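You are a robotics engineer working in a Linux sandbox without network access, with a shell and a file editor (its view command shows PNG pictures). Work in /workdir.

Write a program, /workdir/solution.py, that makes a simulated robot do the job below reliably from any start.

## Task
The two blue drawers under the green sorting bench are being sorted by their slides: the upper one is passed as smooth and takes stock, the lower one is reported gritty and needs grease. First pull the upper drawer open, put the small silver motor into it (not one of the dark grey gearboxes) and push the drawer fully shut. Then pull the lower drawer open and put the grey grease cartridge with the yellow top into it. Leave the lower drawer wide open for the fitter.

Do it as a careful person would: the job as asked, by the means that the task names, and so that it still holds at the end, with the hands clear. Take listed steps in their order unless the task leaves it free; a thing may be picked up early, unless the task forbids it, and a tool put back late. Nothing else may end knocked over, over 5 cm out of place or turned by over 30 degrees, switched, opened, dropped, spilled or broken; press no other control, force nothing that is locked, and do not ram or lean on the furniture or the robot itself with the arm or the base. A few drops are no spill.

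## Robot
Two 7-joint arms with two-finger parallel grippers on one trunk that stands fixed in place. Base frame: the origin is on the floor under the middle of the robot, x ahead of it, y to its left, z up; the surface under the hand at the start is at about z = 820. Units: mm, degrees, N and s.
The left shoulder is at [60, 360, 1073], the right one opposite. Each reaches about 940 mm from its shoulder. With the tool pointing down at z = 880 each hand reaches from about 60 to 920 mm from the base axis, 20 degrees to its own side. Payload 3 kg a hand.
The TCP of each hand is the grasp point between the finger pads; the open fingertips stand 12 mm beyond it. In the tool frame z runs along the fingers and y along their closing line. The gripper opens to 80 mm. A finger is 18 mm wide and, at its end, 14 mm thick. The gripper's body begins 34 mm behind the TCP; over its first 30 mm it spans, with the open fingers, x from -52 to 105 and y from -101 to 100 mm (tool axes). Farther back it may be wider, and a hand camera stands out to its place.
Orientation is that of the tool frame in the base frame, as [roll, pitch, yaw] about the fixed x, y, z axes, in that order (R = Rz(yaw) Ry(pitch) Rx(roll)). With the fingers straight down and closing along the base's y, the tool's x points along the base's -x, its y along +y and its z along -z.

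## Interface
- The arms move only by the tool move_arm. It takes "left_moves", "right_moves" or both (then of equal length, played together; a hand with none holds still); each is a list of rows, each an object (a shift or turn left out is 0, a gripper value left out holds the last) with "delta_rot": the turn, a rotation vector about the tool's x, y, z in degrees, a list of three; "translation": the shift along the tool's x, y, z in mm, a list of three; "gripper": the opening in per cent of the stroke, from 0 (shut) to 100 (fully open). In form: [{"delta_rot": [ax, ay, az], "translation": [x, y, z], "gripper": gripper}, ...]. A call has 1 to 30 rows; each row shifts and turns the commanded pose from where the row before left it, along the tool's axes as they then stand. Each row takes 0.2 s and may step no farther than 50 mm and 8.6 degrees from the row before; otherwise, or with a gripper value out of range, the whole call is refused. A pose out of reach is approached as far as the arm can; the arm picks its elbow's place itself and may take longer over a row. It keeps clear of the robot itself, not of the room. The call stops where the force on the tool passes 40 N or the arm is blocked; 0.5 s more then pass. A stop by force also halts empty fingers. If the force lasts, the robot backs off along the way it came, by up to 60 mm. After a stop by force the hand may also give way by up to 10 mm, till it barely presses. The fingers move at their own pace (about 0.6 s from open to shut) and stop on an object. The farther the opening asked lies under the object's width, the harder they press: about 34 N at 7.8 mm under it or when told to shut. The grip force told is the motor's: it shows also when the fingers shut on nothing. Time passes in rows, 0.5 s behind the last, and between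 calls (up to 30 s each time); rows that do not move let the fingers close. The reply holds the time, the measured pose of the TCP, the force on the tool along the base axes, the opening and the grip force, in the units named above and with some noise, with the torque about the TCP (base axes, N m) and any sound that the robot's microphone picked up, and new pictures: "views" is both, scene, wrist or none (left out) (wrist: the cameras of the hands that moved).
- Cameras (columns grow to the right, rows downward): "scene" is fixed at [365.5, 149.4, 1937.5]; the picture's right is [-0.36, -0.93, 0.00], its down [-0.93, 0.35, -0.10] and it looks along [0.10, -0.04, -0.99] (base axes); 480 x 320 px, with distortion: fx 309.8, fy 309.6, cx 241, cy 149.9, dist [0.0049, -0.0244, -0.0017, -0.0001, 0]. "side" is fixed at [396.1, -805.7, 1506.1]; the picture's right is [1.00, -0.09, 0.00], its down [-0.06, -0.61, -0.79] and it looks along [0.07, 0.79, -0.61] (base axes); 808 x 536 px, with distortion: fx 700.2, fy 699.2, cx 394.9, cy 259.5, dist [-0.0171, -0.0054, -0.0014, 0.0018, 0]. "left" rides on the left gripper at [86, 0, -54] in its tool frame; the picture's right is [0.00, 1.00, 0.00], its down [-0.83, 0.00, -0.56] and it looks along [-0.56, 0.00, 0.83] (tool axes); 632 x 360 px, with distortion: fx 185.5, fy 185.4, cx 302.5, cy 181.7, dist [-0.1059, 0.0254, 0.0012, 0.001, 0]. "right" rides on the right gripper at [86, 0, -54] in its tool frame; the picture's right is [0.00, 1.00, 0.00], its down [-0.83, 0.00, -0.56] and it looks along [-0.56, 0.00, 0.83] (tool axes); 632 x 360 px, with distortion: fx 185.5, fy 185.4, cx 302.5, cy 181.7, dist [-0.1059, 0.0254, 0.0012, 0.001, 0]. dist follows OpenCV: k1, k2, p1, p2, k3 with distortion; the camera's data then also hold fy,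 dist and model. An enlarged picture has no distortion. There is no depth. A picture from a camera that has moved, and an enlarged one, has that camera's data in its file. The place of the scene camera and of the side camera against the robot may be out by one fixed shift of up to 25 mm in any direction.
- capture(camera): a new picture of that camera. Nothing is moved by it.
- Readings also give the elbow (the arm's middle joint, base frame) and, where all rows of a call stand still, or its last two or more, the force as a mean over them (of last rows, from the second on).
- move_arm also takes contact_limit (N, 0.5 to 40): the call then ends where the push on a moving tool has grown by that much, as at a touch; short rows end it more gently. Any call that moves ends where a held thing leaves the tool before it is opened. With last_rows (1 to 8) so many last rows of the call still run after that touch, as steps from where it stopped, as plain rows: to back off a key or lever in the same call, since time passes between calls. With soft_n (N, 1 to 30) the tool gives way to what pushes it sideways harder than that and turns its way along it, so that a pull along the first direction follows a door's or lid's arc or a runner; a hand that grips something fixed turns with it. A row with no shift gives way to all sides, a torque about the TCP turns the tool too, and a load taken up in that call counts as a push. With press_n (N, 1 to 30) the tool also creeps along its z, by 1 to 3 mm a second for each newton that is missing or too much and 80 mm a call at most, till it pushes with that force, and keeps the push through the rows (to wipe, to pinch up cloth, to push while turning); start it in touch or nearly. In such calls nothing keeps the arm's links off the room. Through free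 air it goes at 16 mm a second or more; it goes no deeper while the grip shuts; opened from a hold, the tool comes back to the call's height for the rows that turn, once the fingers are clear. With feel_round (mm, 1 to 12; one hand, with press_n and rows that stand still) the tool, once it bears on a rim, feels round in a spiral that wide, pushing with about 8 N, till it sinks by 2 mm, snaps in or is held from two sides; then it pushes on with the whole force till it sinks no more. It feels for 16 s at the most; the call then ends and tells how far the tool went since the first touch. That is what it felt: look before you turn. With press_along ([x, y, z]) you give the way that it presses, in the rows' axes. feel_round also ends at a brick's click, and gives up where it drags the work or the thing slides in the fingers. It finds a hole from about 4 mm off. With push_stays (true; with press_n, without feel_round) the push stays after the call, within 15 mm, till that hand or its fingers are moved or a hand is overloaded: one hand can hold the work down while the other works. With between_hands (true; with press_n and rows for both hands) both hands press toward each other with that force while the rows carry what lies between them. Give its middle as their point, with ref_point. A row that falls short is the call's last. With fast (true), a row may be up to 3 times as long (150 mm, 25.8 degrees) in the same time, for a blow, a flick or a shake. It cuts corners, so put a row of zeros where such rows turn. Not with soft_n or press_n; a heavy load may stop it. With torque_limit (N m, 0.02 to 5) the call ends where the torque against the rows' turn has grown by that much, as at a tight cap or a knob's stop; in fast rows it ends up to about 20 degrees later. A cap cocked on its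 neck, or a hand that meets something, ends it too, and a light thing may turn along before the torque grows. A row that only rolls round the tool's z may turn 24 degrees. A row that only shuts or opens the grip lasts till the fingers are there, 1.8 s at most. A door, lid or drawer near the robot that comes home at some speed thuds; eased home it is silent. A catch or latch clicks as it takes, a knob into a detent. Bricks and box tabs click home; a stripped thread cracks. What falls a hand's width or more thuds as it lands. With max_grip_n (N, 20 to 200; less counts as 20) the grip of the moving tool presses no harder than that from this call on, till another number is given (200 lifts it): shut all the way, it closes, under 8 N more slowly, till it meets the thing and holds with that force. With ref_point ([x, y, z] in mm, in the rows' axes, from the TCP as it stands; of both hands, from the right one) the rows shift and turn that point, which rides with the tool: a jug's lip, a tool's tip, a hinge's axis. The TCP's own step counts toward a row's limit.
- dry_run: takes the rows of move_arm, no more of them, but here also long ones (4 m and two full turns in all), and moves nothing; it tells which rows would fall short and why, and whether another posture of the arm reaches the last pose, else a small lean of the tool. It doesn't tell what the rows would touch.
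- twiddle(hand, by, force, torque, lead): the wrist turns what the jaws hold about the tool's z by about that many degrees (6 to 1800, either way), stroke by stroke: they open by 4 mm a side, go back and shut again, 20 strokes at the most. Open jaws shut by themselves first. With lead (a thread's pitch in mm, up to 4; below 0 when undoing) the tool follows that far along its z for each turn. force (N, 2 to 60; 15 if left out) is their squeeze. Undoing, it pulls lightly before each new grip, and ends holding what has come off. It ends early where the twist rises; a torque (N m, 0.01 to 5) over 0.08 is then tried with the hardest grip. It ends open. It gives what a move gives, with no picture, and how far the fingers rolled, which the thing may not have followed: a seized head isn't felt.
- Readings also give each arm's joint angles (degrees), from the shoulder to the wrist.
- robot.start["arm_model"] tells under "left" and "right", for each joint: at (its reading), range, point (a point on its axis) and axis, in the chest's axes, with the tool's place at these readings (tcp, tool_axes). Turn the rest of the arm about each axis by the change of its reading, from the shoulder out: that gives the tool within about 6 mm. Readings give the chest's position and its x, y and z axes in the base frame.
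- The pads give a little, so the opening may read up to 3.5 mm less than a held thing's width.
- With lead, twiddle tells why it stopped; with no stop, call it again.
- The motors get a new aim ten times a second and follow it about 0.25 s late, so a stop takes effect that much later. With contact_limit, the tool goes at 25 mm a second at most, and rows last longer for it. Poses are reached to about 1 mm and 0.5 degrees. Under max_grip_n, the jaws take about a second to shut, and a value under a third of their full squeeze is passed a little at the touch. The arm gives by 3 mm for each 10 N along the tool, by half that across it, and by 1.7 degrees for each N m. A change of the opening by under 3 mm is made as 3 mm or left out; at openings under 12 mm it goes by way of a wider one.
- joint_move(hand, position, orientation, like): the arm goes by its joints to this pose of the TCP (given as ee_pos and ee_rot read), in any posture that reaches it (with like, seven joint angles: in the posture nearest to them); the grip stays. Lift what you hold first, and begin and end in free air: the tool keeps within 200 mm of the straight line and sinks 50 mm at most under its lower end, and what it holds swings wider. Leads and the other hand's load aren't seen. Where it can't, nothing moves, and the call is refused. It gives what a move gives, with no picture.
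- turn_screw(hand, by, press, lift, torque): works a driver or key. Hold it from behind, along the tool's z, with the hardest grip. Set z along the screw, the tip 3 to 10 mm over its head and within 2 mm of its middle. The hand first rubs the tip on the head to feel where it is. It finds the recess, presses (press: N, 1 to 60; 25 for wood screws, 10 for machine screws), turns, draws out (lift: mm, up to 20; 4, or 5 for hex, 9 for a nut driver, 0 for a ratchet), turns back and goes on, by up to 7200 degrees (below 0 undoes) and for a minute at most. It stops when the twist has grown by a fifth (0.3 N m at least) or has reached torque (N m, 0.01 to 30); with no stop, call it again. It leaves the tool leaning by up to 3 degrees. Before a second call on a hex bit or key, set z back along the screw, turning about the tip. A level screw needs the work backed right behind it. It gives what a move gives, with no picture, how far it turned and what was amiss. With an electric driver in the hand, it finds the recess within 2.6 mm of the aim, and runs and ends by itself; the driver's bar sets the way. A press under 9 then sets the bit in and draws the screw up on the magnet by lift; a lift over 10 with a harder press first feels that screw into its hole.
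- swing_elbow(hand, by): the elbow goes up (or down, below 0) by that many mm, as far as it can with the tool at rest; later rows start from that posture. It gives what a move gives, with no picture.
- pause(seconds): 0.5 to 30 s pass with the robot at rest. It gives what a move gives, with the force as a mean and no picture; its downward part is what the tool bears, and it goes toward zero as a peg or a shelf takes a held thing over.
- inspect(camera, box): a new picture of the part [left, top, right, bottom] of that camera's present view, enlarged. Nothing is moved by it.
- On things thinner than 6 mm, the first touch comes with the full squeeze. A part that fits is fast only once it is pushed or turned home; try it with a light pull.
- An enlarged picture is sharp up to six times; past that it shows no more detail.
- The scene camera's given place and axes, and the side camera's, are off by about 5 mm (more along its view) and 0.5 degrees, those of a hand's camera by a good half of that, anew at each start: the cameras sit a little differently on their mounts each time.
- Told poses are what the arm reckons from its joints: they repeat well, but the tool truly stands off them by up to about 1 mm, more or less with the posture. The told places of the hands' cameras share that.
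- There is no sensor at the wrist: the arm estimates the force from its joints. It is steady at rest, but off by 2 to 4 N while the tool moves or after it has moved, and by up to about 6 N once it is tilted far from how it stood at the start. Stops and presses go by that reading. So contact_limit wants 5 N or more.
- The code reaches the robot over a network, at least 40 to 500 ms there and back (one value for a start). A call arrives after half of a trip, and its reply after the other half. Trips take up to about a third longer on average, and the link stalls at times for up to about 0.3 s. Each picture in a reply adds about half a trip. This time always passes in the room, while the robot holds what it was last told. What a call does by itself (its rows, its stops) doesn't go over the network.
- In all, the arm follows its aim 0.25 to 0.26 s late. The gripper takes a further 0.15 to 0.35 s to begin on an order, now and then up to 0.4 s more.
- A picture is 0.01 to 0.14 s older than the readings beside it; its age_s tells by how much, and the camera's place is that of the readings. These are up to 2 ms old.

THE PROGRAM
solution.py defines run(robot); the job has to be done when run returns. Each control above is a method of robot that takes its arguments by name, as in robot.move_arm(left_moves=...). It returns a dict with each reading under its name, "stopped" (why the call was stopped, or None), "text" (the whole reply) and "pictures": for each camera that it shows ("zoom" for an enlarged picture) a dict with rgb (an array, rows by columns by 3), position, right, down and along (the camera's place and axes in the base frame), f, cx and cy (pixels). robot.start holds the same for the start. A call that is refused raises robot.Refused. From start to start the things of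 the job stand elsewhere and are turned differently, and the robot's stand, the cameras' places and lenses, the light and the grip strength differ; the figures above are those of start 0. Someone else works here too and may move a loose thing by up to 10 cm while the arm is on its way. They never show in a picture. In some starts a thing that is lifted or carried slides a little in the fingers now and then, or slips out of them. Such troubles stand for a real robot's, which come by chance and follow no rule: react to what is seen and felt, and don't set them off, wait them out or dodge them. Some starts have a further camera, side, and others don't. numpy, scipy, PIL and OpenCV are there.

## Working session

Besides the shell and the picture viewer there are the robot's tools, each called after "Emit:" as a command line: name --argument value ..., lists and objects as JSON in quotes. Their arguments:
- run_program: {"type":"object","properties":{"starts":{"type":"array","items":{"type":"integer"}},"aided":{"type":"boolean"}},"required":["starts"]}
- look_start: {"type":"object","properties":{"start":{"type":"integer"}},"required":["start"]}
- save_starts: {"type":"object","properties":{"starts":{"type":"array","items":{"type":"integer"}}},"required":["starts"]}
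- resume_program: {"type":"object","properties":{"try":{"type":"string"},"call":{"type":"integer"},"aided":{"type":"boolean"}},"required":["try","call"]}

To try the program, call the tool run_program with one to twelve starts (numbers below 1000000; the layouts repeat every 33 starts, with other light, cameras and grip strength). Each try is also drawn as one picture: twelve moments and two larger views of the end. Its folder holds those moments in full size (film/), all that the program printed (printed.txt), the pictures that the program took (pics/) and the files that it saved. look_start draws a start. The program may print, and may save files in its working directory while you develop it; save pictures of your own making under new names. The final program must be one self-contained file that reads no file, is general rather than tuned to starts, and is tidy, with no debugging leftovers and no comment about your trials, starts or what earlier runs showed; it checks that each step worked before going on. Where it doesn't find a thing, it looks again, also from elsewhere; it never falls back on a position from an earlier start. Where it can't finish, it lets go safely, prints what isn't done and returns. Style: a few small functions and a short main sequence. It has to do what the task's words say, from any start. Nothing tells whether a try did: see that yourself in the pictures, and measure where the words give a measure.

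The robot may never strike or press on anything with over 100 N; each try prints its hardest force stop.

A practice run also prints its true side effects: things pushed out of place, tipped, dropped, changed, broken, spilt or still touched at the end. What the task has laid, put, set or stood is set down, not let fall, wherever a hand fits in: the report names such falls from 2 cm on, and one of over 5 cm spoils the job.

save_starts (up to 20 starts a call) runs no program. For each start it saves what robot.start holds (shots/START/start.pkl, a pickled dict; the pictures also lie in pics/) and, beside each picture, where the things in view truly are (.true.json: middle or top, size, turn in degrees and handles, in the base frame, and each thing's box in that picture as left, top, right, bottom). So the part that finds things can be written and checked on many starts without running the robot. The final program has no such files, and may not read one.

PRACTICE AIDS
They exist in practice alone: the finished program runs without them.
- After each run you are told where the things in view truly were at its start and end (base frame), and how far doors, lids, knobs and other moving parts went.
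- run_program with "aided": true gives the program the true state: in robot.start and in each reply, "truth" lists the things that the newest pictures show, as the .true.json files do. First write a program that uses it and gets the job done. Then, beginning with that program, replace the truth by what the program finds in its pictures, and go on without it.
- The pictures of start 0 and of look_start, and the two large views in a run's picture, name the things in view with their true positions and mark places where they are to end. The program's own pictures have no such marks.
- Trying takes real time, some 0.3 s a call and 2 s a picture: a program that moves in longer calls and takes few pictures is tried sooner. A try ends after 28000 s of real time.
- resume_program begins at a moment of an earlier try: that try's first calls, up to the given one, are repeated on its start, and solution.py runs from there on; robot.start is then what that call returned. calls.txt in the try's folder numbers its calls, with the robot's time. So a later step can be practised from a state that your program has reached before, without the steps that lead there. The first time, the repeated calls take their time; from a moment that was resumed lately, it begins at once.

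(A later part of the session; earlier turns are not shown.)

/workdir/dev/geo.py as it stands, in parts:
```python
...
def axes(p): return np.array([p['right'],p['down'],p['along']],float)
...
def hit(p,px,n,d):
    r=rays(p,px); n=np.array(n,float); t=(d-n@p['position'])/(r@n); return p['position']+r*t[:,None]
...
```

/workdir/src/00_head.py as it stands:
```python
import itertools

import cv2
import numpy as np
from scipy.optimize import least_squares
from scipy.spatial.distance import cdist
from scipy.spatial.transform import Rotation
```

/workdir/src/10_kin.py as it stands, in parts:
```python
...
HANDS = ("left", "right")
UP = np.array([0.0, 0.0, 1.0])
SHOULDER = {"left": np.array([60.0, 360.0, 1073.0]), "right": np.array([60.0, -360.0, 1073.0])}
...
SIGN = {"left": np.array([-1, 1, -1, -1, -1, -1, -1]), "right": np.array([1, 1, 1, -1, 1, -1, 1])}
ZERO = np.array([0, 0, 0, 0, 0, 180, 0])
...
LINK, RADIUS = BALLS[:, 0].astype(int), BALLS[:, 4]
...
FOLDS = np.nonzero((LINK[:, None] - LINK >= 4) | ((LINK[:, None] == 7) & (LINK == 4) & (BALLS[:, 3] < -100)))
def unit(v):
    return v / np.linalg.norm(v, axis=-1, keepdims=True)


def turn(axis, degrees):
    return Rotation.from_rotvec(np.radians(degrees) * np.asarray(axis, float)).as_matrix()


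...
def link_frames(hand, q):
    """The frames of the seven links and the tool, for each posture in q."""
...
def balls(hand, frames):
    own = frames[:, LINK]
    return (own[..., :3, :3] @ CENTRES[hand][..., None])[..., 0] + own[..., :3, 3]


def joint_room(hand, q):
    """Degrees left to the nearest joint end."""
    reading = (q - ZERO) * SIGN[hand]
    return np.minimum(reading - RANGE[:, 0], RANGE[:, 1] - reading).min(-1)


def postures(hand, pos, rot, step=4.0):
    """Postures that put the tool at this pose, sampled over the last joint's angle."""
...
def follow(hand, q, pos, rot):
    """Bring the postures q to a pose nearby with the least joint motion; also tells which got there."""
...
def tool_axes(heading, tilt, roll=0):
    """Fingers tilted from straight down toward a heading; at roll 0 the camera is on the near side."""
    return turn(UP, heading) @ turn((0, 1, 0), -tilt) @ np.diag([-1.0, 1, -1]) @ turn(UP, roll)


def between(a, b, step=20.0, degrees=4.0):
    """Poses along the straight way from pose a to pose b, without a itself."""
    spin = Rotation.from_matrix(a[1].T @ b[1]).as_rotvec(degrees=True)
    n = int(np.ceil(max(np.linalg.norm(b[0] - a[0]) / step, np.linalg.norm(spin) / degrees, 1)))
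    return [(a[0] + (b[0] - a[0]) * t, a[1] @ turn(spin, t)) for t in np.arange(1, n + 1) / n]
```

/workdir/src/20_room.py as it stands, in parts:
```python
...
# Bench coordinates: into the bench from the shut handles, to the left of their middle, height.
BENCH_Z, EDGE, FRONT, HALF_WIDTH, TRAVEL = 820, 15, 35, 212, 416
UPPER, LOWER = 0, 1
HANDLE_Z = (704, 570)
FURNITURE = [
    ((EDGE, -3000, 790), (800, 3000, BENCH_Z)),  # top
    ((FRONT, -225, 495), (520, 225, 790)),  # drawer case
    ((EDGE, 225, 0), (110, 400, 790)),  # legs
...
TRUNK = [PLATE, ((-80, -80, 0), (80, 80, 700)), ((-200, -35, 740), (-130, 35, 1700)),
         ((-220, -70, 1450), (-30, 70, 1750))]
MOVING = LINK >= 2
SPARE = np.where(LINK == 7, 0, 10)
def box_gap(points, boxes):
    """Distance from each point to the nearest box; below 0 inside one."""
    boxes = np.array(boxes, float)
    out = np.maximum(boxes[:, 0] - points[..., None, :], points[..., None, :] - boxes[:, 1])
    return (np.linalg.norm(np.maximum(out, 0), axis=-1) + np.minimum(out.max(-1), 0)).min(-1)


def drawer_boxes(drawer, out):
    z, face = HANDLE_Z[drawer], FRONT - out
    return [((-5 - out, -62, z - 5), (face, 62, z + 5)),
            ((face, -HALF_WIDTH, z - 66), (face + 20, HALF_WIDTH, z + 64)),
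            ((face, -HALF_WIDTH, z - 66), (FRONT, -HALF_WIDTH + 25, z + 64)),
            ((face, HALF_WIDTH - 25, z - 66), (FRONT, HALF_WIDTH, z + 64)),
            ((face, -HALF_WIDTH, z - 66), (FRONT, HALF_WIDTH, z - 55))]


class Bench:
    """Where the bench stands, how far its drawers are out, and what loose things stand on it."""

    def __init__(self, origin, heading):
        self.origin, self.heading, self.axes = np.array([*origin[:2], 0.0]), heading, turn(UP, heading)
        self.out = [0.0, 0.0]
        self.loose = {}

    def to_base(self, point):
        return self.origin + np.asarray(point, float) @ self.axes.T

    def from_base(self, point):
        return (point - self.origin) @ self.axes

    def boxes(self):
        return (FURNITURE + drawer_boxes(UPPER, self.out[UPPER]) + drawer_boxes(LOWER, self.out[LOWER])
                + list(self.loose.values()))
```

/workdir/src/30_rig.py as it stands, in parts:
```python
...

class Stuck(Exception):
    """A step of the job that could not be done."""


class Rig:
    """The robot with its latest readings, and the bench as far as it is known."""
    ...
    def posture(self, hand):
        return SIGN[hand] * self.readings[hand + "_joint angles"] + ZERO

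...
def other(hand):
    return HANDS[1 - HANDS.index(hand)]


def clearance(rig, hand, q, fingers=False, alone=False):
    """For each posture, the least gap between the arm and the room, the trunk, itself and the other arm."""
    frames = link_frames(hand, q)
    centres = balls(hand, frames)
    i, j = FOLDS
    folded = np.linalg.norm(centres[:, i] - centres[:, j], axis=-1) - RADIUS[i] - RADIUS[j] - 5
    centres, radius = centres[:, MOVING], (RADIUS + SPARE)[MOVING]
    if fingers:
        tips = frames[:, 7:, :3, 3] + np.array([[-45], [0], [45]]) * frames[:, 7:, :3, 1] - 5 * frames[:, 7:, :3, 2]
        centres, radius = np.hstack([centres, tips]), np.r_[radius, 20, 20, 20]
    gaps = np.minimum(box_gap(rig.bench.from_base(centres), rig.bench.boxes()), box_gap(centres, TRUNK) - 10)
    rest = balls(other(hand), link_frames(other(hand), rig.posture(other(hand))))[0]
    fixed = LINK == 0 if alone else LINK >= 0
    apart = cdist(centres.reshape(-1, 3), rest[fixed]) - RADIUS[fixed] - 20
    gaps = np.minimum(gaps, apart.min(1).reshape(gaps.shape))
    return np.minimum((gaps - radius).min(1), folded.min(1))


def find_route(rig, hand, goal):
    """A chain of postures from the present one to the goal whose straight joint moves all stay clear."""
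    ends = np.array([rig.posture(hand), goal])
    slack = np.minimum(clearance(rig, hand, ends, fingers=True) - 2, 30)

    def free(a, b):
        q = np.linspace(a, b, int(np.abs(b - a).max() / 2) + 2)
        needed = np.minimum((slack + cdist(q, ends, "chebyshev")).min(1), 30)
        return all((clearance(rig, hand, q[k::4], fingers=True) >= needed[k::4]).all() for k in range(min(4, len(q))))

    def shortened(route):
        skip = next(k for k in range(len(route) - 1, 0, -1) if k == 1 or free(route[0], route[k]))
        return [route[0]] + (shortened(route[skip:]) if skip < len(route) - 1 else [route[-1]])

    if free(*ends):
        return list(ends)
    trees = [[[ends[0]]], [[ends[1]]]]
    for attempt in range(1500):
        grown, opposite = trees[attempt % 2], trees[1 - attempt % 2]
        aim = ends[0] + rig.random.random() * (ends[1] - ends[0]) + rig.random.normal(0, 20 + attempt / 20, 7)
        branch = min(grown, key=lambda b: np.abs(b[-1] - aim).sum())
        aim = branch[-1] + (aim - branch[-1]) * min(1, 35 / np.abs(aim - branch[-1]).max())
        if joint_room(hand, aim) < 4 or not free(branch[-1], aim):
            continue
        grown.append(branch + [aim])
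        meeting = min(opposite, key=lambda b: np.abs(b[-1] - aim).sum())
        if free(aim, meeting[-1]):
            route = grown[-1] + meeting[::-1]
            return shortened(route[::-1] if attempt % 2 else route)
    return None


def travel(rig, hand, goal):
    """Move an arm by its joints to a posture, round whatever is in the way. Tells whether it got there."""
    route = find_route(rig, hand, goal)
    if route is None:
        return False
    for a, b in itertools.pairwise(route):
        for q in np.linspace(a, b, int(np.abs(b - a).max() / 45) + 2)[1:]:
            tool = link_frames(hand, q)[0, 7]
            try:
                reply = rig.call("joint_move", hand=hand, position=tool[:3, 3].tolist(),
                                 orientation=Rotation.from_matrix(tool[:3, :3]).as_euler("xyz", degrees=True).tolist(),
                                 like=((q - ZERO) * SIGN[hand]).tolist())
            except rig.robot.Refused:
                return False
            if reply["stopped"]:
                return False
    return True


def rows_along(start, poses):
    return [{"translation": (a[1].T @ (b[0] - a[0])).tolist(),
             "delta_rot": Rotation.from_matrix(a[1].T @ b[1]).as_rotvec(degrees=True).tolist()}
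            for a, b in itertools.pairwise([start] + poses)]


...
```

View /workdir/dev/t.png

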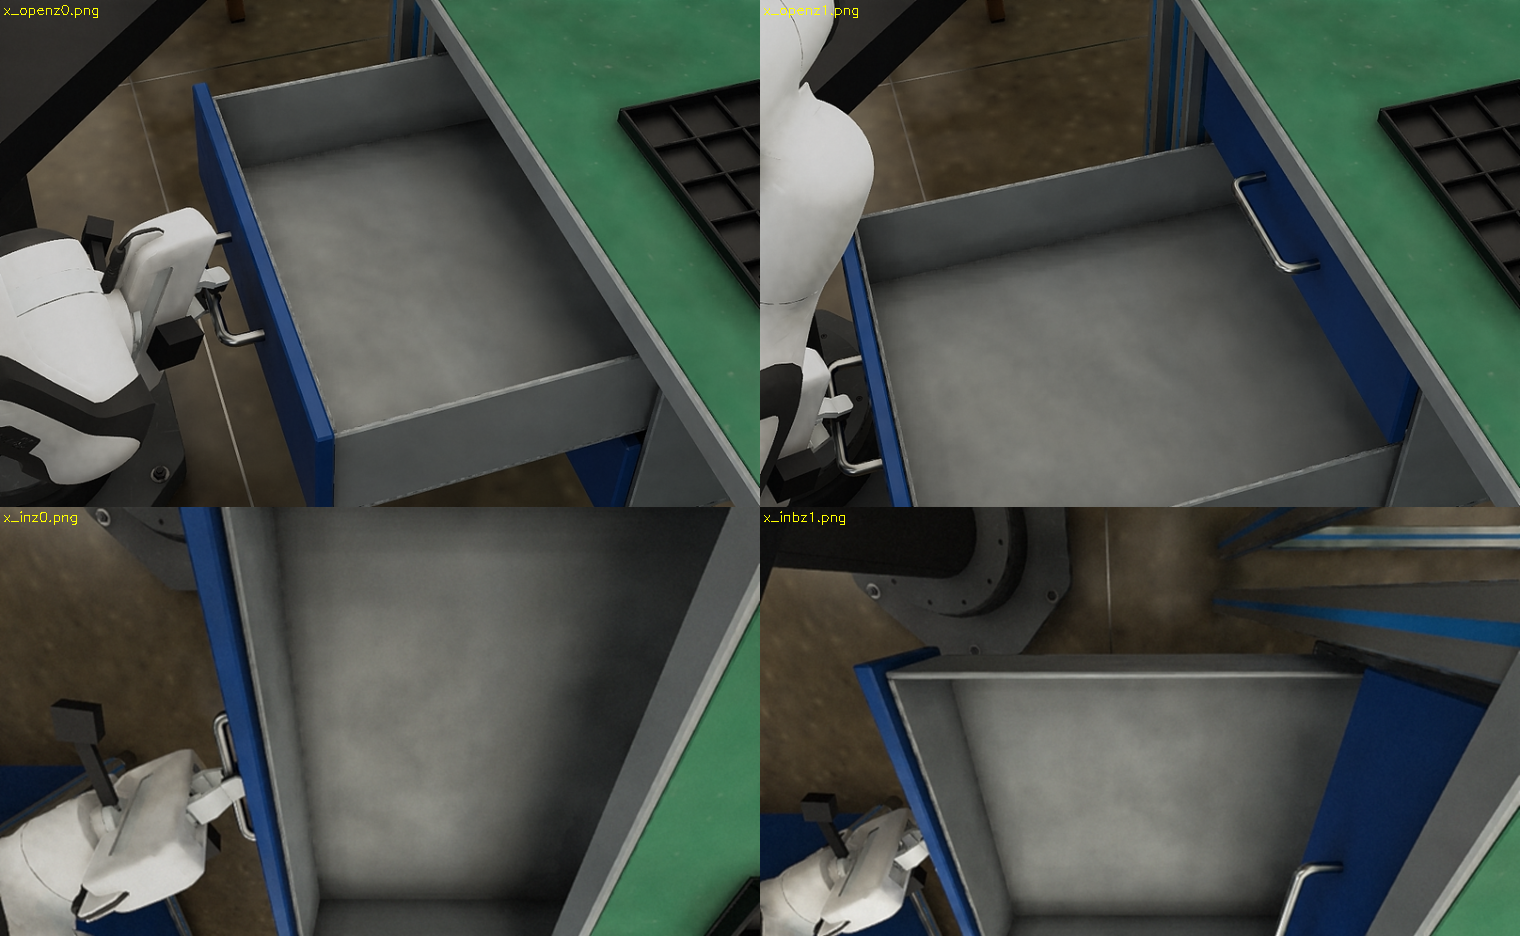

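```bash
cd /workdir; cat > dev/g3.py <<'E'
import sys,json; sys.path.insert(0,'dev')
from geo import *
np.set_printoptions(suppress=True,precision=1,linewidth=200)
S=pickle.load(open('runs/004_start1/x_shots.pkl','rb'))
ax=np.array([1,1,0])/2**.5; lat=np.array([-1,1,0])/2**.5; H=np.array([622,99,0.])
F=lambda X:np.c_[(np.atleast_2d(X)-H)@ax,(np.atleast_2d(X)-H)@lat,np.atleast_2d(X)[:,2]].round(1)
k=760/632; p=S['inbz1']; print(F(p['position']))
px=lambda a:(np.array(a,float)-[760,507])/k
print('front top outer/inner corner',F(hit(p,px([[855,667],[872,666]]),[0,0,1],634))+[416,0,0])
for z in (605,615,625): print('wall top corner in/out',F(hit(p,px([[888,674],[893,679],[1100,672],[1100,678]]),[0,0,1],z))+[416,0,0])
print('floor corners',F(hit(p,px([[953,680],[1013,915],[1200,915]]),[0,0,1],514))+[416,0,0])
q=S['openz0']; k=760/808
print('side: front top corners, wall top corners, floor corner')
print(F(hit(q,np.array([[193,86],[205,84],[317,438],[332,435]])/k,[0,0,1],767))+[280,0,0])
for z in (745,755):print(F(hit(q,np.array([[214,97],[335,437]])/k,[0,0,1],z))+[280,0,0])
print(F(hit(q,np.array([[245,168]])/k,[0,0,1],648))+[280,0,0])
# cap errors from the start pictures
for s in range(33):
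    d=pickle.load(open(f'shots/{s}/start.pkl','rb'))
    c=[t for t in json.load(open(f'shots/{s}/pics/000_scene.true.json'))['things'] if 'grease' in t['name']][0]['centre']
    out=[]
    for cam in('left','right','scene'):
        p=d['pictures'][cam]; hsv=cv2.cvtColor(p['rgb'],cv2.COLOR_RGB2HSV)
        m=(hsv[...,0]>15)&(hsv[...,0]<35)&(hsv[...,1]>140)&(hsv[...,2]>90)
        yy,xx=np.nonzero(m)
        X=hit(p,np.c_[xx,yy],[0,0,1],910) if len(xx) else np.zeros((0,3))
        X=X[np.linalg.norm(X[:,:2]-c[:2],axis=1)<40]
        out.append(f"{cam} {len(X):4d} {(X.mean(0)[:2]-c[:2]) if len(X)>15 else ''} d{np.linalg.norm(p['position'][:2]-c[:2]):.0f}".ljust(36))
    if s<14: print(s,*out)
E
python3 dev/g3.py
```

```text
[[-150.1  265.   953.7]]
front top outer/inner corner [[ 37.3 215.4 634. ]
 [ 51.5 216.2 634. ]]
wall top corner in/out [[ 43.7 205.2 605. ]
 [ 46.6 201.  605. ]
 [234.5 206.8 605. ]
 [234.3 201.8 605. ]]
wall top corner in/out [[ 50.1 206.9 615. ]
 [ 52.9 202.8 615. ]
 [235.4 208.5 615. ]
 [235.2 203.6 615. ]]
wall top corner in/out [[ 56.5 208.6 625. ]
 [ 59.2 204.7 625. ]
 [236.3 210.1 625. ]
 [236.1 205.4 625. ]]
floor corners [[  57.6  183.2  514. ]
 [  52.5 -199.1  514. ]
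 [ 379.3 -199.8  514. ]]
side: front top corners, wall top corners, floor corner
[[  20.9  203.4  767. ]
 [  33.1  203.   767. ]
 [  23.2 -221.9  767. ]
 [  34.6 -222.7  767. ]]
[[  42.   206.1  745. ]
 [  40.9 -210.9  745. ]]
[[  39.9  194.5  755. ]
 [  38.8 -217.3  755. ]]
[[ 68.3 194.4 648. ]]
0 left    0  d408                      right   83 [1.9 3.8] d414            scene   42 [-7.9 10. ] d473         
1 left  157 [-3.2 -2.1] d224           right  106 [ -2.8 -10.8] d649        scene    1  d452                    
2 left   62 [-5.6  5.9] d385           right   38 [-7.  -4.3] d524          scene   77 [ 2.9 -6.3] d426         
3 left  289 [-2.3 -1.1] d148           right  123 [ -4.8 -13.5] d636        scene   92 [ 8.  21.8] d372         
4 left  172 [-6.  -2.2] d210           right  101 [ -7.2 -11.8] d519        scene  114 [-9.7  2.9] d353         
5 left  185 [-4.3  3.4] d192           right  218 [ -0.5 -10.1] d329        scene  123 [-10.7  -1.7] d215       
6 left   60 [-7.6 -1.5] d394           right   71 [5.8 8.2] d661            scene   61 [-6.1 28. ] d502         
7 left   46 [ 1.6 -5.2] d448           right   85 [ -3.2 -11.4] d545        scene  103 [ -5.3 -15.6] d578       
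8 left  629 [-2.9 -3.2] d36            right   70 [ 11.1 -22.6] d521        scene   68 [-11.2  -5.4] d462       
9 left   47 [-9.6 -2.6] d482           right    0  d667                     scene  108 [ 23.9 -14. ] d371       
10 left  179 [-3.1 -1.5] d162           right  359 [1.1 5.1] d440            scene   46 [13.6 18.9] d627         
11 left   27 [-5.5 -2.2] d344           right  103 [ 2.6 -1.2] d627          scene   44 [17.  -5.2] d562         
12 left   74 [-2.6 -2.3] d384           right  110 [-2.9  0.6] d644          scene   58 [-6.5 15.3] d685         
13 left  459 [-0.2 -2.5] d84            right    0  d487                     scene   60 [21.3 -5.1] d525         
```

```bash
cd /workdir; python3 - <<'E'
p='src/20_room.py'; s=open(p).read()
a=s.index('def drawer_boxes'); b=s.index('class Bench')
s=s[:a]+'''def drawer_boxes(drawer, out):
    """Handle, front, side walls and floor of a drawer that is out by so much."""
    z, face = HANDLE_Z[drawer], FRONT - out
    return [((-5 - out, -62, z - 5), (face, 62, z + 5)),
            ((face, -HALF_WIDTH, z - 66), (face + 18, HALF_WIDTH, z + 64)),
            ((face, -WALL - 3, z - 66), (FRONT, -WALL + 3, z + WALL_TOP)),
            ((face, WALL - 3, z - 66), (FRONT, WALL + 3, z + WALL_TOP)),
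            ((face, -WALL, z - 66), (FRONT, WALL, z + FLOOR))]


'''+s[b:]
s=s.replace('''BENCH_Z, EDGE, FRONT, HALF_WIDTH, TRAVEL = 820, 15, 35, 212, 416
UPPER, LOWER = 0, 1
HANDLE_Z = (704, 570)
''','''BENCH_Z, EDGE, MAT_EDGE = 820, 15, 26
UPPER, LOWER = 0, 1
HANDLE_Z = (704, 570.5)
FRONT, HALF_WIDTH, WALL, TRAVEL = 36, 213, 203, 416
WALL_TOP, FLOOR = 46, -56  # heights from the drawer's handle
''').replace("    ((EDGE, -3000, 790)","    ((-3000, -3000, 0), (3000, 3000, 380)),  # the arms stay well off the floor\n    ((EDGE, -3000, 790)")
open(p,'w').write(s)
E
cat > src/25_see.py <<'E'
# ---------------------------------------------------------------- seeing

def project(picture, points):
    """Pixels of points in the base frame; those that are not in the picture get -1."""
    local = (points - picture["position"]) @ np.array([picture["right"], picture["down"], picture["along"]]).T
    depth = np.maximum(local[..., 2], 1e-3)
    x, y = local[..., 0] / depth, local[..., 1] / depth
    k1, k2, p1, p2, k3 = picture.get("dist", np.zeros(5))
    r2 = x * x + y * y
    radial = 1 + r2 * (k1 + r2 * (k2 + r2 * k3))
    column = picture["cx"] + picture["f"] * (x * radial + 2 * p1 * x * y + p2 * (r2 + 2 * x * x))
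    row = picture["cy"] + picture.get("fy", picture["f"]) * (y * radial + p1 * (r2 + 2 * y * y) + 2 * p2 * x * y)
    rows, columns = picture["rgb"].shape[:2]
    seen = (r2 < 5) & (column >= 0) & (column <= columns - 1) & (row >= 0) & (row <= rows - 1)
    return np.where(seen[..., None], np.stack([column, row], -1), -1)


def level_view(picture, bench, middle, reach, scale):
    """The picture laid onto a level patch round a point (bench coordinates), at so many mm a cell.

    Gives the colours, which cells the camera sees, and each cell's place."""
    spans = [c + np.arange(-r, r + scale / 2, scale) for c, r in zip(middle, np.broadcast_to(reach, 2))]
    places = np.stack(np.meshgrid(*spans, [middle[2]], indexing="ij"), -1)[:, :, 0]
    pixels = project(picture, bench.to_base(places)).astype(np.float32)
    colours = cv2.remap(picture["rgb"], pixels[..., 0], pixels[..., 1], cv2.INTER_LINEAR)
    return colours.astype(np.float32), pixels[..., 0] >= 0, places


def is_green(colours):
    red, green, blue = np.moveaxis(ndimage.gaussian_filter(colours, (1, 1, 0)), -1, 0)
    return (green > 1.3 * red + 4) & (green > blue + 2)


def find_edge(pictures):
    """The bench's heading and a point on the front edge of its green mat, or None."""
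    mat, border, inward = [], [], []
    for picture in pictures:
        colours, seen, places = level_view(picture, Bench((0, 0), 0), (500, 0, BENCH_Z), (700, 900), 3)
        green = is_green(colours)
        slope = np.stack([ndimage.gaussian_filter(green * 1.0, 3, order=o) for o in ((1, 0), (0, 1))], -1)
        rim = green & ~ndimage.binary_erosion(green) & ndimage.binary_erosion(seen, iterations=6)
        rim &= np.linalg.norm(slope, axis=-1) > 0.08
        mat.append(places[green][::20, :2])
        border.append(places[rim][:, :2])
        inward.append(unit(slope[rim]))
    mat, border, inward = np.vstack(mat), np.vstack(border), np.vstack(inward)
    support, line = 100, None
    for heading in np.arange(-100, 100, 0.5):
        normal = turn(UP, heading)[:2, 0]
        facing = border[inward @ normal > 0.9]
        counts = ndimage.uniform_filter1d(np.histogram(facing @ normal, np.arange(150, 1200, 2))[0] * 7.0, 7)
        distance = 151 + 2 * counts.argmax()
        if counts.max() > support and (mat @ normal < distance - 30).mean() < 0.05:
            support, line = counts.max(), (normal, facing[np.abs(facing @ normal - distance) < 9])
    if line is None:
        return None
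    dx, dy, x, y = cv2.fitLine(line[1].astype(np.float32), cv2.DIST_HUBER, 2, 0.01, 0.001).ravel().tolist()
    normal = np.array([dy, -dx]) * np.sign(line[0] @ (dy, -dx))
    return np.degrees(np.arctan2(normal[1], normal[0])), np.array([x, y, 0])


def handle_marks(picture, bench, middle, reach):
    """For each place in a level patch, how much it looks like the middle of a bright handle bar."""
    colours, seen, places = level_view(picture, bench, middle, np.add(reach, (20, 130)), 1.0)
    shine = np.log(ndimage.gaussian_filter(colours[..., 0], (2.5, 2)) + 25)
    ridge = np.clip(shine - np.maximum(np.roll(shine, 13, 0), np.roll(shine, -13, 0)), 0, 1)
    ridge *= ndimage.minimum_filter(seen, (35, 9))
    beyond = ndimage.uniform_filter1d(ndimage.maximum_filter1d(ridge, 7, 0), 40, 1)
    marks = ndimage.uniform_filter1d(ridge, 118, 1) - (np.roll(beyond, 85, 1) + np.roll(beyond, -85, 1)) / 2
    return marks[20:-20, 130:-130], places[20:-20, 130:-130]


def find_bench(pictures):
    """The bench, from the edge of its mat and the two shut handles under it, or None."""
    edge = find_edge(pictures)
    if edge is None:
        return None
    bench = Bench(edge[1] - MAT_EDGE * turn(UP, edge[0])[:, 0], edge[0])
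    votes = 0
    for picture, z in itertools.product(pictures, HANDLE_Z):
        marks, places = handle_marks(picture, bench, (0, 0, z), (22, 800))
        votes = votes + ndimage.gaussian_filter1d(np.maximum(marks.max(0), 0), 4)
    if votes.max() < 0.7:
        return None
    return Bench(bench.to_base((0, places[0, votes.argmax(), 1], 0)), edge[0])

E
sed -i 's/^from scipy.optimize import least_squares/from scipy import ndimage/' src/00_head.py
cat > dev/common.py <<'E'
import sys,time,json,pickle,glob,os
exec(''.join(open(f).read() for f in sorted(glob.glob('/workdir/src/*.py'))))
np.set_printoptions(suppress=True,linewidth=200,precision=1)
def load(s):
    d=pickle.load(open(f'/workdir/shots/{s}/start.pkl','rb'))
    t=json.load(open(f'/workdir/shots/{s}/pics/000_scene.true.json'))['things']
    T={k:[x for x in t if k in x['name']] for k in('upper','motor','grease','tray')}
    T={k:v[0] if v else None for k,v in T.items()}
    u=T['upper']; return d,T,Bench(u['handles'][0],np.degrees(np.arctan2(-u['axis'][1],-u['axis'][0])))
E
cat > dev/p1.py <<'E'
exec(open('/workdir/dev/common.py').read())
for s in range(33):
    d,T,B=load(s); P=[d['pictures'][h] for h in HANDS]
    t=time.time(); b=find_bench(P); t=time.time()-t
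    m=[]
    for p in P:
        for z in HANDLE_Z:
            marks,pl=handle_marks(p,B,(0,0,z),(22,800)); near=np.abs(pl[0,:,1])<40; far=np.abs(pl[0,:,1])>80
            m.append(f'{marks[:,near].max():.2f}/{marks[:,far].max():.2f}')
    print(s,None if b is None else (B.from_base(b.origin)[:2],round(b.heading-B.heading,2)),*m,f'{t:.1f}s')
E
python3 dev/p1.py
```

```text
0 (array([-8. , -1.9]), np.float64(0.07)) 0.94/0.12 0.84/0.02 0.27/0.09 0.26/0.26 0.3s
1 (array([-9.6, -5.4]), np.float64(0.06)) 0.03/0.26 0.01/0.02 0.98/0.19 0.55/0.05 0.2s
2 (array([-7. , -4.2]), np.float64(-0.26)) 0.35/0.25 0.54/0.04 0.85/0.04 0.43/0.04 0.2s
3 (array([-10.7,  -6.3]), np.float64(0.68)) 0.00/0.12 0.01/0.01 0.93/0.14 0.53/0.05 0.2s
4 (array([-11.5,  -4.8]), np.float64(0.03)) 0.00/0.01 0.01/0.01 0.97/0.10 0.66/0.05 0.2s
5 (array([-11.9,  -4.7]), np.float64(-0.46)) 0.36/0.29 0.20/0.31 0.91/0.10 0.59/0.05 0.2s
6 (array([-6.6, -0. ]), np.float64(-0.06)) 0.29/0.04 0.12/0.30 0.93/0.13 0.43/0.04 0.2s
7 (array([-6.4, -8.1]), np.float64(0.17)) 0.92/0.12 0.46/0.02 0.48/0.08 0.25/0.43 0.2s
8 (array([-13.9, -10.6]), np.float64(-0.01)) 0.09/0.35 0.00/0.01 0.95/0.13 0.56/0.07 0.2s
9 (array([-10. ,   1.9]), np.float64(-0.1)) 0.88/0.10 0.72/0.08 0.93/0.04 0.56/0.03 0.2s
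10 (array([-6.9, -1.4]), np.float64(-0.15)) 0.66/0.15 0.39/0.50 0.97/0.18 0.38/0.05 0.2s
11 (array([-9. , -2.2]), np.float64(0.0)) 0.61/0.20 0.36/0.80 0.95/0.20 0.40/0.03 0.2s
12 (array([-11.9,   1.3]), np.float64(0.07)) 0.42/0.32 0.50/0.49 0.98/0.08 0.38/0.08 0.2s
13 (array([-9. ,  1.5]), np.float64(-0.13)) 0.09/0.21 0.01/0.02 0.94/0.09 0.25/0.06 0.2s
14 (array([-7.5,  2.9]), np.float64(-0.09)) 0.45/0.14 0.25/0.41 0.98/0.10 0.69/0.05 0.2s
15 (array([-8.7, -3.6]), np.float64(-0.26)) 0.05/0.34 0.00/0.01 0.97/0.16 0.56/0.05 0.2s
16 (array([-11.5,  -2.9]), np.float64(0.13)) 0.85/0.13 0.85/0.20 0.96/0.13 0.22/0.07 0.2s
17 (array([-5.7, -1.8]), np.float64(0.19)) 0.99/0.19 0.63/0.04 0.03/0.21 0.01/0.01 0.2s
18 (array([-10.9,   2.4]), np.float64(-0.23)) 0.85/0.18 0.54/0.73 0.96/0.16 0.44/0.09 0.2s
19 (array([-8. , -2.5]), np.float64(-0.28)) 0.16/0.24 0.02/0.23 0.94/0.17 0.46/0.06 0.2s
20 (array([-6.8, -4.2]), np.float64(0.3)) 0.14/0.27 0.00/0.01 0.95/0.18 0.74/0.07 0.2s
21 (array([-9.1,  4.8]), np.float64(0.01)) 0.04/0.23 0.00/0.04 0.97/0.07 0.37/0.08 0.2s
22 (array([-10.,   2.]), np.float64(-0.11)) 0.21/0.21 0.08/0.23 0.96/0.05 0.44/0.06 0.2s
23 (array([-14.2,  -1.7]), np.float64(0.29)) 0.21/0.35 0.04/0.02 0.95/0.11 0.44/0.07 0.2s
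24 (array([-5.6, -2.6]), np.float64(-0.57)) 0.46/0.03 0.18/0.41 0.96/0.17 0.71/0.08 0.2s
25 (array([-6.1, -3.2]), np.float64(-0.21)) 0.56/0.16 0.27/0.54 0.99/0.16 0.42/0.03 0.2s
26 (array([-9.9,  2.2]), np.float64(0.48)) 0.63/0.16 0.74/0.09 0.95/0.10 0.44/0.05 0.2s
27 (array([-14.5,   3.7]), np.float64(0.21)) 0.45/0.30 0.14/0.47 0.96/0.07 0.48/0.06 0.2s
28 (array([-7. ,  0.9]), np.float64(-0.28)) 0.31/0.38 0.09/0.42 0.96/0.16 0.55/0.08 0.2s
29 (array([-12.8,  -1.3]), np.float64(-0.16)) 0.27/0.09 0.31/0.22 0.94/0.08 0.28/0.07 0.2s
30 (array([-12.3,   3.2]), np.float64(-0.02)) 0.14/0.19 0.14/0.29 0.95/0.06 0.29/0.09 0.2s
31 (array([-8.8,  4.4]), np.float64(-0.02)) 0.42/0.12 0.43/0.03 0.95/0.11 0.13/0.07 0.2s
32 (array([-8.3,  2.1]), np.float64(-0.13)) 0.02/0.26 0.16/0.39 0.93/0.06 0.46/0.10 0.2s
```

```bash
cd /workdir; python3 - <<'E'
p='src/20_room.py'; s=open(p).read()
s=s.replace("BENCH_Z, EDGE, MAT_EDGE = 820, 15, 26","BENCH_Z, TRAY_RIM, EDGE, MAT_EDGE = 820, 836, 10, 17")
s=s.replace("    ((FRONT, -225, 495)","    ((60, -400, BENCH_Z), (600, 320, TRAY_RIM)),  # wherever the tray may lie\n    ((FRONT, -225, 495)")
open(p,'w').write(s)
p='src/30_rig.py'; s=open(p).read()
a=s.index('def clearance'); b=s.index('def find_route')
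s=s[:a]+'''def clearance(rig, hand, q, fingers=False, beside=None):
    """For each posture, the least gap between the arm and the room, the trunk, itself and the other arm.

    The other arm counts as parked unless its posture is given."""
    frames = link_frames(hand, q)
    centres = balls(hand, frames)
    i, j = FOLDS
    folded = np.linalg.norm(centres[:, i] - centres[:, j], axis=-1) - RADIUS[i] - RADIUS[j] - 5
    centres, radius = centres[:, MOVING], (RADIUS + SPARE)[MOVING]
    if fingers:
        tips = frames[:, 7:, :3, 3] + np.array([[-40], [0], [40]]) * frames[:, 7:, :3, 1] - 5 * frames[:, 7:, :3, 2]
        centres, radius = np.hstack([centres, tips]), np.r_[radius, 20, 20, 20]
    gaps = np.minimum(box_gap(rig.bench.from_base(centres), rig.bench.boxes()), box_gap(centres, TRUNK) - 10)
    rest = balls(other(hand), link_frames(other(hand), PARKED[other(hand)] if beside is None else beside))[0]
    apart = cdist(centres.reshape(-1, 3), rest) - RADIUS - 20
    gaps = np.minimum(gaps, apart.min(1).reshape(gaps.shape))
    return np.minimum((gaps - radius).min(1), folded.min(1))


def rehearse(rig, hand, q, margin, poses, least, fingers=False):
    """Take the postures q through the poses as the arm would, dropping those whose margin falls under least.

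    A margin is the worst of gap, joint room and joint speed so far. Gives who is left, where, and their margins."""
    left = np.arange(len(q))
    for pose in poses:
        if not len(left):
            break
        new, reached = follow(hand, q, *pose)
        ease = np.minimum(2 * joint_room(hand, new) - 4, 36 - 2 * np.abs(new - q).max(1))
        margin = np.minimum(np.minimum(margin, ease), clearance(rig, hand, new, fingers))
        keep = reached & (margin >= least)
        left, q, margin = left[keep], new[keep], margin[keep]
    return left, q, margin


def entries(rig, hand, pose, step=6.0):
    """The postures at a pose in free air that the arm can travel to, and their margins."""
    q = postures(hand, *pose, step)
    q = q[joint_room(hand, q) > 4]
    margin = clearance(rig, hand, q, fingers=True) if len(q) else np.zeros(0)
    return q[margin > 8], np.full((margin > 8).sum(), 25.0)


def effort(rig, hand, q):
    """How far the postures lie from the present one and from the easy parked one, in units of margin."""
    return (np.abs(q - rig.posture(hand)).sum(-1) + np.abs(q - PARKED[hand]).sum(-1)) / 120


'''+s[b:]
s=s.replace('''    ends = np.array([rig.posture(hand), goal])
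    slack = np.minimum(clearance(rig, hand, ends, fingers=True) - 2, 30)
''','''    ends = np.array([rig.posture(hand), goal])
    gap = functools.partial(clearance, rig, hand, fingers=True, beside=rig.posture(other(hand)))
    slack = np.minimum(gap(ends) - 2, 30)
''').replace("(clearance(rig, hand, q[k::4], fingers=True) >= needed[k::4])","(gap(q[k::4]) >= needed[k::4])")
s=s.replace('''    def shortened(route):
        skip = next(k for k in range(len(route) - 1, 0, -1) if k == 1 or free(route[0], route[k]))
        return [route[0]] + (shortened(route[skip:]) if skip < len(route) - 1 else [route[-1]])
''','''    def shortened(route):
        skip = next(k for k in range(len(route) - 1, 0, -1) if k == 1 or free(route[0], route[k]))
        return [route[0]] + (shortened(route[skip:]) if skip < len(route) - 1 else [route[-1]])

    def straightened(route):
        for _ in range(4):
            route = [q for a, b in itertools.pairwise(route) for q in np.linspace(a, b, 5)[:-1]] + [route[-1]]
            route = shortened(route[::-1])
        return route
''').replace("return shortened(route[::-1] if attempt % 2 else route)","return straightened(route[::-1] if attempt % 2 else route)")
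s=s.replace('''def travel(rig, hand, goal):
    """Move an arm by its joints to a posture, round whatever is in the way. Tells whether it got there."""
    route''','''def swing(rig, hand, goal):
    """Move an arm by its joints to a posture, round whatever is in the way. Tells whether it got there."""
    if np.abs(goal - rig.posture(hand)).max() < 4:
        return True
    route''')
s=s.replace('''def rows_along''','''def travel(rig, hand, goal):
    """Park the other arm and bring this one to a posture."""
    return swing(rig, other(hand), PARKED[other(hand)]) and swing(rig, hand, goal)


def rows_along''')
s=s.replace('''class Stuck''','''PARKED = {hand: SIGN[hand] * (-10, -18, 0, 100, 0, 98, -10) + ZERO for hand in HANDS}


class Stuck''')
open(p,'w').write(s)
E
sed -i 's/^import itertools/import functools\nimport itertools/' src/00_head.py
cat > src/40_plan.py <<'E'
# ---------------------------------------------------------------- choosing poses

CAMERA = np.array([86.0, 0.0, -54.0])
BACK_OFF = 60


def bearing(hand, point):
    away = point - SHOULDER[hand]
    return np.degrees(np.arctan2(away[1], away[0]))


def backed_off(pose, by=BACK_OFF):
    return pose[0] - by * pose[1][:, 2], pose[1]


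def viewpoints(rig, point, distance):
    """Hands and postures whose camera looks down on a point (bench coordinates), the best first."""
    target, found = rig.bench.to_base(point), []
    for hand, lean, roll in itertools.product(HANDS, (0, 12, 24, 36), range(0, 360, 45)):
        sight = tool_axes(bearing(hand, target), lean, roll)
        rot = sight @ turn((0, 1, 0), 18)
        q, _ = entries(rig, hand, (target - distance * sight[:, 2] - rot @ CAMERA, rot), 12)
        if len(q):
            margin = np.minimum(np.minimum(clearance(rig, hand, q, fingers=True), 2 * joint_room(hand, q)), 35)
            merit = margin / 3 - lean / 2 - effort(rig, hand, q)
            found.append((merit.max(), hand, q[merit.argmax()]))
    return [choice[1:] for choice in sorted(found, key=lambda choice: -choice[0])]


Hold = collections.namedtuple("Hold", "hand posture point rot until on_handle")


def drawer_grips(bench, drawer):
    """Ways to grip a drawer, on its handle or on a side wall: the point when it is shut, and the tool's axes."""
    z = HANDLE_Z[drawer]
    for pitch, yaw, roll in itertools.product((0, 10, 20), (0, -20, 20, -35, 35, -50, 50), (90, -90)):
        rot = tool_axes(bench.heading, 90 - pitch, roll)
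        yield np.array([0, 0, z]), turn(rot[:, 1], yaw) @ rot, True
    for side, back, tilt, roll in itertools.product((-1, 1), (80, 140, 200), (0, -20, 20), (0, 180)):
        yield np.array([back, side * WALL, z + WALL_TOP - 8]), tool_axes(bench.heading, tilt, roll), False


def grip_pose(bench, point, rot, out):
    return bench.to_base(point - (out, 0, 0)), rot


def plan_holds(rig, drawer, goal):
    """Grips that move a drawer toward being out by goal, those that get it farthest first."""
    bench, found = rig.bench, []
    begin = bench.out[drawer]
    stations = np.linspace(begin, goal, int(abs(goal - begin) / 20) + 2)[1:]
    for hand, (point, rot, on_handle) in itertools.product(HANDS, drawer_grips(bench, drawer)):
        bench.out[drawer], best = begin, None
        grip = grip_pose(bench, point, rot, begin)
        first, margin = entries(rig, hand, backed_off(grip), 8)
        left, q, margin = rehearse(rig, hand, first, margin, between(backed_off(grip), grip), 5)
        for out in stations:
            bench.out[drawer], first = out, first[left]
            grip = grip_pose(bench, point, rot, out)
            left, q, margin = rehearse(rig, hand, q, margin, [grip], 5)
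            if not len(left):
                break
            free, _, spare = rehearse(rig, hand, q, margin, between(grip, backed_off(grip, 40)), 5)
            if len(free):
                merit = abs(out - begin) / 5 + 10 * (out == goal) + 10 * on_handle + np.minimum(spare, 18)
                merit -= effort(rig, hand, first[left][free])
                best = merit.max(), Hold(hand, first[left][free][merit.argmax()], point, rot, out, on_handle)
        found += [best] if best else []
    bench.out[drawer] = begin
    return [hold for _, hold in sorted(found, key=lambda choice: -choice[0])]


def free_travel(bench, drawer):
    """How far a drawer can come out before it nears the robot's trunk."""
    front = np.array([(v, u, HANDLE_Z[drawer]) for v, half in ((FRONT, HALF_WIDTH), (-5, 62))
                      for u in np.linspace(-half, half, 15)])
    return next((out for out in range(0, TRAVEL, 5) if box_gap(bench.to_base(front - (out, 0, 0)), TRUNK).min() < 30),
                TRAVEL)


Sighting = collections.namedtuple("Sighting", "grip base width axis")
Carry = collections.namedtuple("Carry", "hand posture grasp way place")


def grasps(bench, thing):
    """Hands and poses that take a thing between level jaws, the most upright first."""
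    point = bench.to_base(thing.grip)
    for tilt, swerve, hand, roll in itertools.product((0, 12, 22, 28, 33, 37, 41, 45), (0, 15, -15, 40, -40, 80, -80),
                                                      HANDS, (0, 180)):
        heading = bearing(hand, point) + swerve
        if thing.axis is not None:
            if swerve:
                continue
            heading += (bench.heading + thing.axis - heading + 90) % 180 - 90
        rot = tool_axes(heading, tilt, roll)
        yield hand, (point + UP * (12 * np.cos(np.radians(tilt)) + 9 * np.sin(np.radians(tilt))), rot)


def set_downs(bench, drawer, hand, grasp, rise):
    """Poses that stand a held thing, as it was, on the floor of the open drawer; the middle first."""
    middle = (FRONT + 18 - bench.out[drawer] - 5) / 2
    for spin, du, dv in itertools.product((0, 30, -30, 60, -60, 90, -90, 135, -135), (0, 60, -60, 115, -115),
                                          (0, 0.3, -0.3)):
        point = bench.to_base((middle * (1 + dv), du, HANDLE_Z[drawer] + FLOOR + rise))
        yield point, turn(UP, bearing(hand, point) - bearing(hand, grasp[0]) + spin) @ grasp[1]


def carry_way(bench, grasp, place, height):
    """The corners of a way that stays over the bench and the drawer: up, to the bench's edge, over the place."""
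    start, end = bench.from_base(grasp[0]), bench.from_base(place[0])
    lifted = (bench.to_base((*start[:2], height)), grasp[1])
    above = (bench.to_base((*end[:2], height)), place[1])
    if start[0] < EDGE:
        return [lifted, above]
    edge = bench.to_base((min(start[0], 70), np.clip(start[1], end[1] - 60, end[1] + 60).clip(-130, 130), height))
    share = np.linalg.norm(edge - lifted[0]) / (np.linalg.norm(edge - lifted[0]) + np.linalg.norm(edge - above[0]))
    spin = Rotation.from_matrix(grasp[1].T @ place[1]).as_rotvec(degrees=True)
    return [lifted, (edge, grasp[1] @ turn(spin, share)), above]


def plan_carries(rig, thing, drawer):
    """Ways to take a thing and set it down in the open drawer, the roomy ones first."""
    bench = rig.bench
    for least, (hand, grasp) in itertools.product((10, 3), grasps(bench, thing)):
        first, margin = entries(rig, hand, backed_off(grasp), 3)
        taken, q, margin = rehearse(rig, hand, first, margin, between(backed_off(grasp), grasp, 8), least)
        if not len(taken):
            continue
        rise = grasp[0][2] - thing.base
        places = (place for place in set_downs(bench, drawer, hand, grasp, rise)
                  if (clearance(rig, hand, postures(hand, *place, 12)) > least + 5).any())
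        for place, lift in itertools.product(itertools.islice(places, 8), (45, 120)):
            way = carry_way(bench, grasp, place, max(thing.base + rise + lift, BENCH_Z + rise + lift))
            left, now, spare = rehearse(rig, hand, q, margin, between(grasp, way[0], 8), least)
            over = [pose for a, b in itertools.pairwise(way) for pose in between(a, b, 15)]
            carried, now, spare = rehearse(rig, hand, now, spare, over, least, fingers=True)
            down = between(way[-1], place) + between(place, backed_off(place))
            done, _, spare = rehearse(rig, hand, now, spare, down, least)
            if len(done):
                options = first[taken[left][carried][done]]
                yield Carry(hand, options[(spare - effort(rig, hand, options)).argmax()], grasp, way, place)
                break

E
sed -i 's/^import functools/import collections\nimport functools/' src/00_head.py
cat >> dev/common.py <<'E'
class Fake:
    class Refused(Exception): pass
    def __init__(s,d): s.start=d
def parked_rig(s):
    d,T,B=load(s); rig=Rig(Fake(d)); rig.bench=B
    for h in HANDS: rig.readings[h+'_joint angles']=((PARKED[h]-ZERO)*SIGN[h]).tolist()
    return rig,T,B
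def rd(h,q): return ((q-ZERO)*SIGN[h]).round().astype(int).tolist()
E
cat > dev/f2.py <<'E'
exec(open('/workdir/dev/common.py').read())
seen=set()
for s in range(33):
    rig,T,B=parked_rig(s); key=tuple(B.origin)
    if key in seen: continue
    seen.add(key); t=time.time()
    line=f'{s:2d} park {[int(clearance(rig,h,PARKED[h],True)[0]) for h in HANDS]}'
    for dr,goal,enough in ((0,min(340,free_travel(B,0)),45),(0,0,1),(1,min(410,free_travel(B,1)),15)):
        line+=f' | {dr}>{goal}:'
        for k in range(4):
            if abs(B.out[dr]-goal)<enough: break
            H=plan_holds(rig,dr,goal)
            if not H: line+=' NONE'; break
            h=H[0]; B.out[dr]=h.until; line+=f" {h.hand[0]}{'H' if h.on_handle else 'W'}{h.until:.0f}({len(H)}){'' if find_route(rig,h.hand,h.posture) else 'NOROUTE'}"
    print(line,f'{time.time()-t:.0f}s',flush=True)
E
python3 dev/f2.py
```

```text
 0 park [124, 124] | 0>340: lH132(34)NOROUTE rW340(15) | 0>0: rW132(40) rH0(16) | 1>410: lH195(36) lW410(11) 29s
 1 park [124, 124] | 0>340: rH340(32) | 0>0: rH0(52) | 1>410: rH410(34) 19s
 2 park [124, 124] | 0>340: lH132(36)NOROUTE rW340(16) | 0>0: lW132(44) rH0(16) | 1>410: lH195(43) lW410(13) 30s
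 3 park [124, 124] | 0>340: rH340(30) | 0>0: rH0(42) | 1>410: rH410(28) 17s
 4 park [124, 124] | 0>340: rH340(34) | 0>0: rH0(44) | 1>410: rH410(37) 18s
 5 park [124, 74] | 0>340: lH340(34) | 0>0: rH0(49) | 1>410: rH293(27) rH410(41)NOROUTE 23s
 6 park [124, 124] | 0>340: rH340(27) | 0>0: rH0(48) | 1>410: rH410(22) 15s
 8 park [124, 124] | 0>340: rH340(31) | 0>0: rH0(42) | 1>410: rH410(34) 17s
 9 park [124, 124] | 0>340: lH340(16) | 0>0: lH0(58) | 1>410: lH371(12) rH410(47) 17s
11 park [124, 124] | 0>340: rH340(30) | 0>0: rH0(53) | 1>410: rH410(15) 14s
14 park [124, 124] | 0>340: rH340(33) | 0>0: rH0(55) | 1>410: rH390(23) rH410(47) 19s
16 park [124, 124] | 0>340: rH340(30) | 0>0: rH0(49) | 1>410: lH293(9) rH410(46) 18s
17 park [124, 124] | 0>310: lH310(29) | 0>0: lH0(43) | 1>410: lH410(40) 14s
18 park [124, 92] | 0>340: rH340(32) | 0>0: rH0(56) | 1>410: lH293(20) rH410(46) 20s
23 park [124, 124] | 0>340: rH340(34) | 0>0: rH0(47) | 1>410: rH410(41) 13s
26 park [124, 124] | 0>340: rH340(32) | 0>0: rH0(58) | 1>410: lH312(18) rH410(52) 20s
27 park [124, 124] | 0>340: rH340(32) | 0>0: rH0(49) | 1>410: rH410(36) 17s
28 park [124, 124] | 0>340: rH340(30) | 0>0: rH0(56) | 1>410: lH293(12) rH410(45) 19s
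30 park [124, 124] | 0>340: rH340(30) | 0>0: rH0(42) | 1>410: rH410(28) 15s
32 park [124, 124] | 0>340: rH340(34) | 0>0: rH0(47) | 1>410: rH410(43) 16s
```

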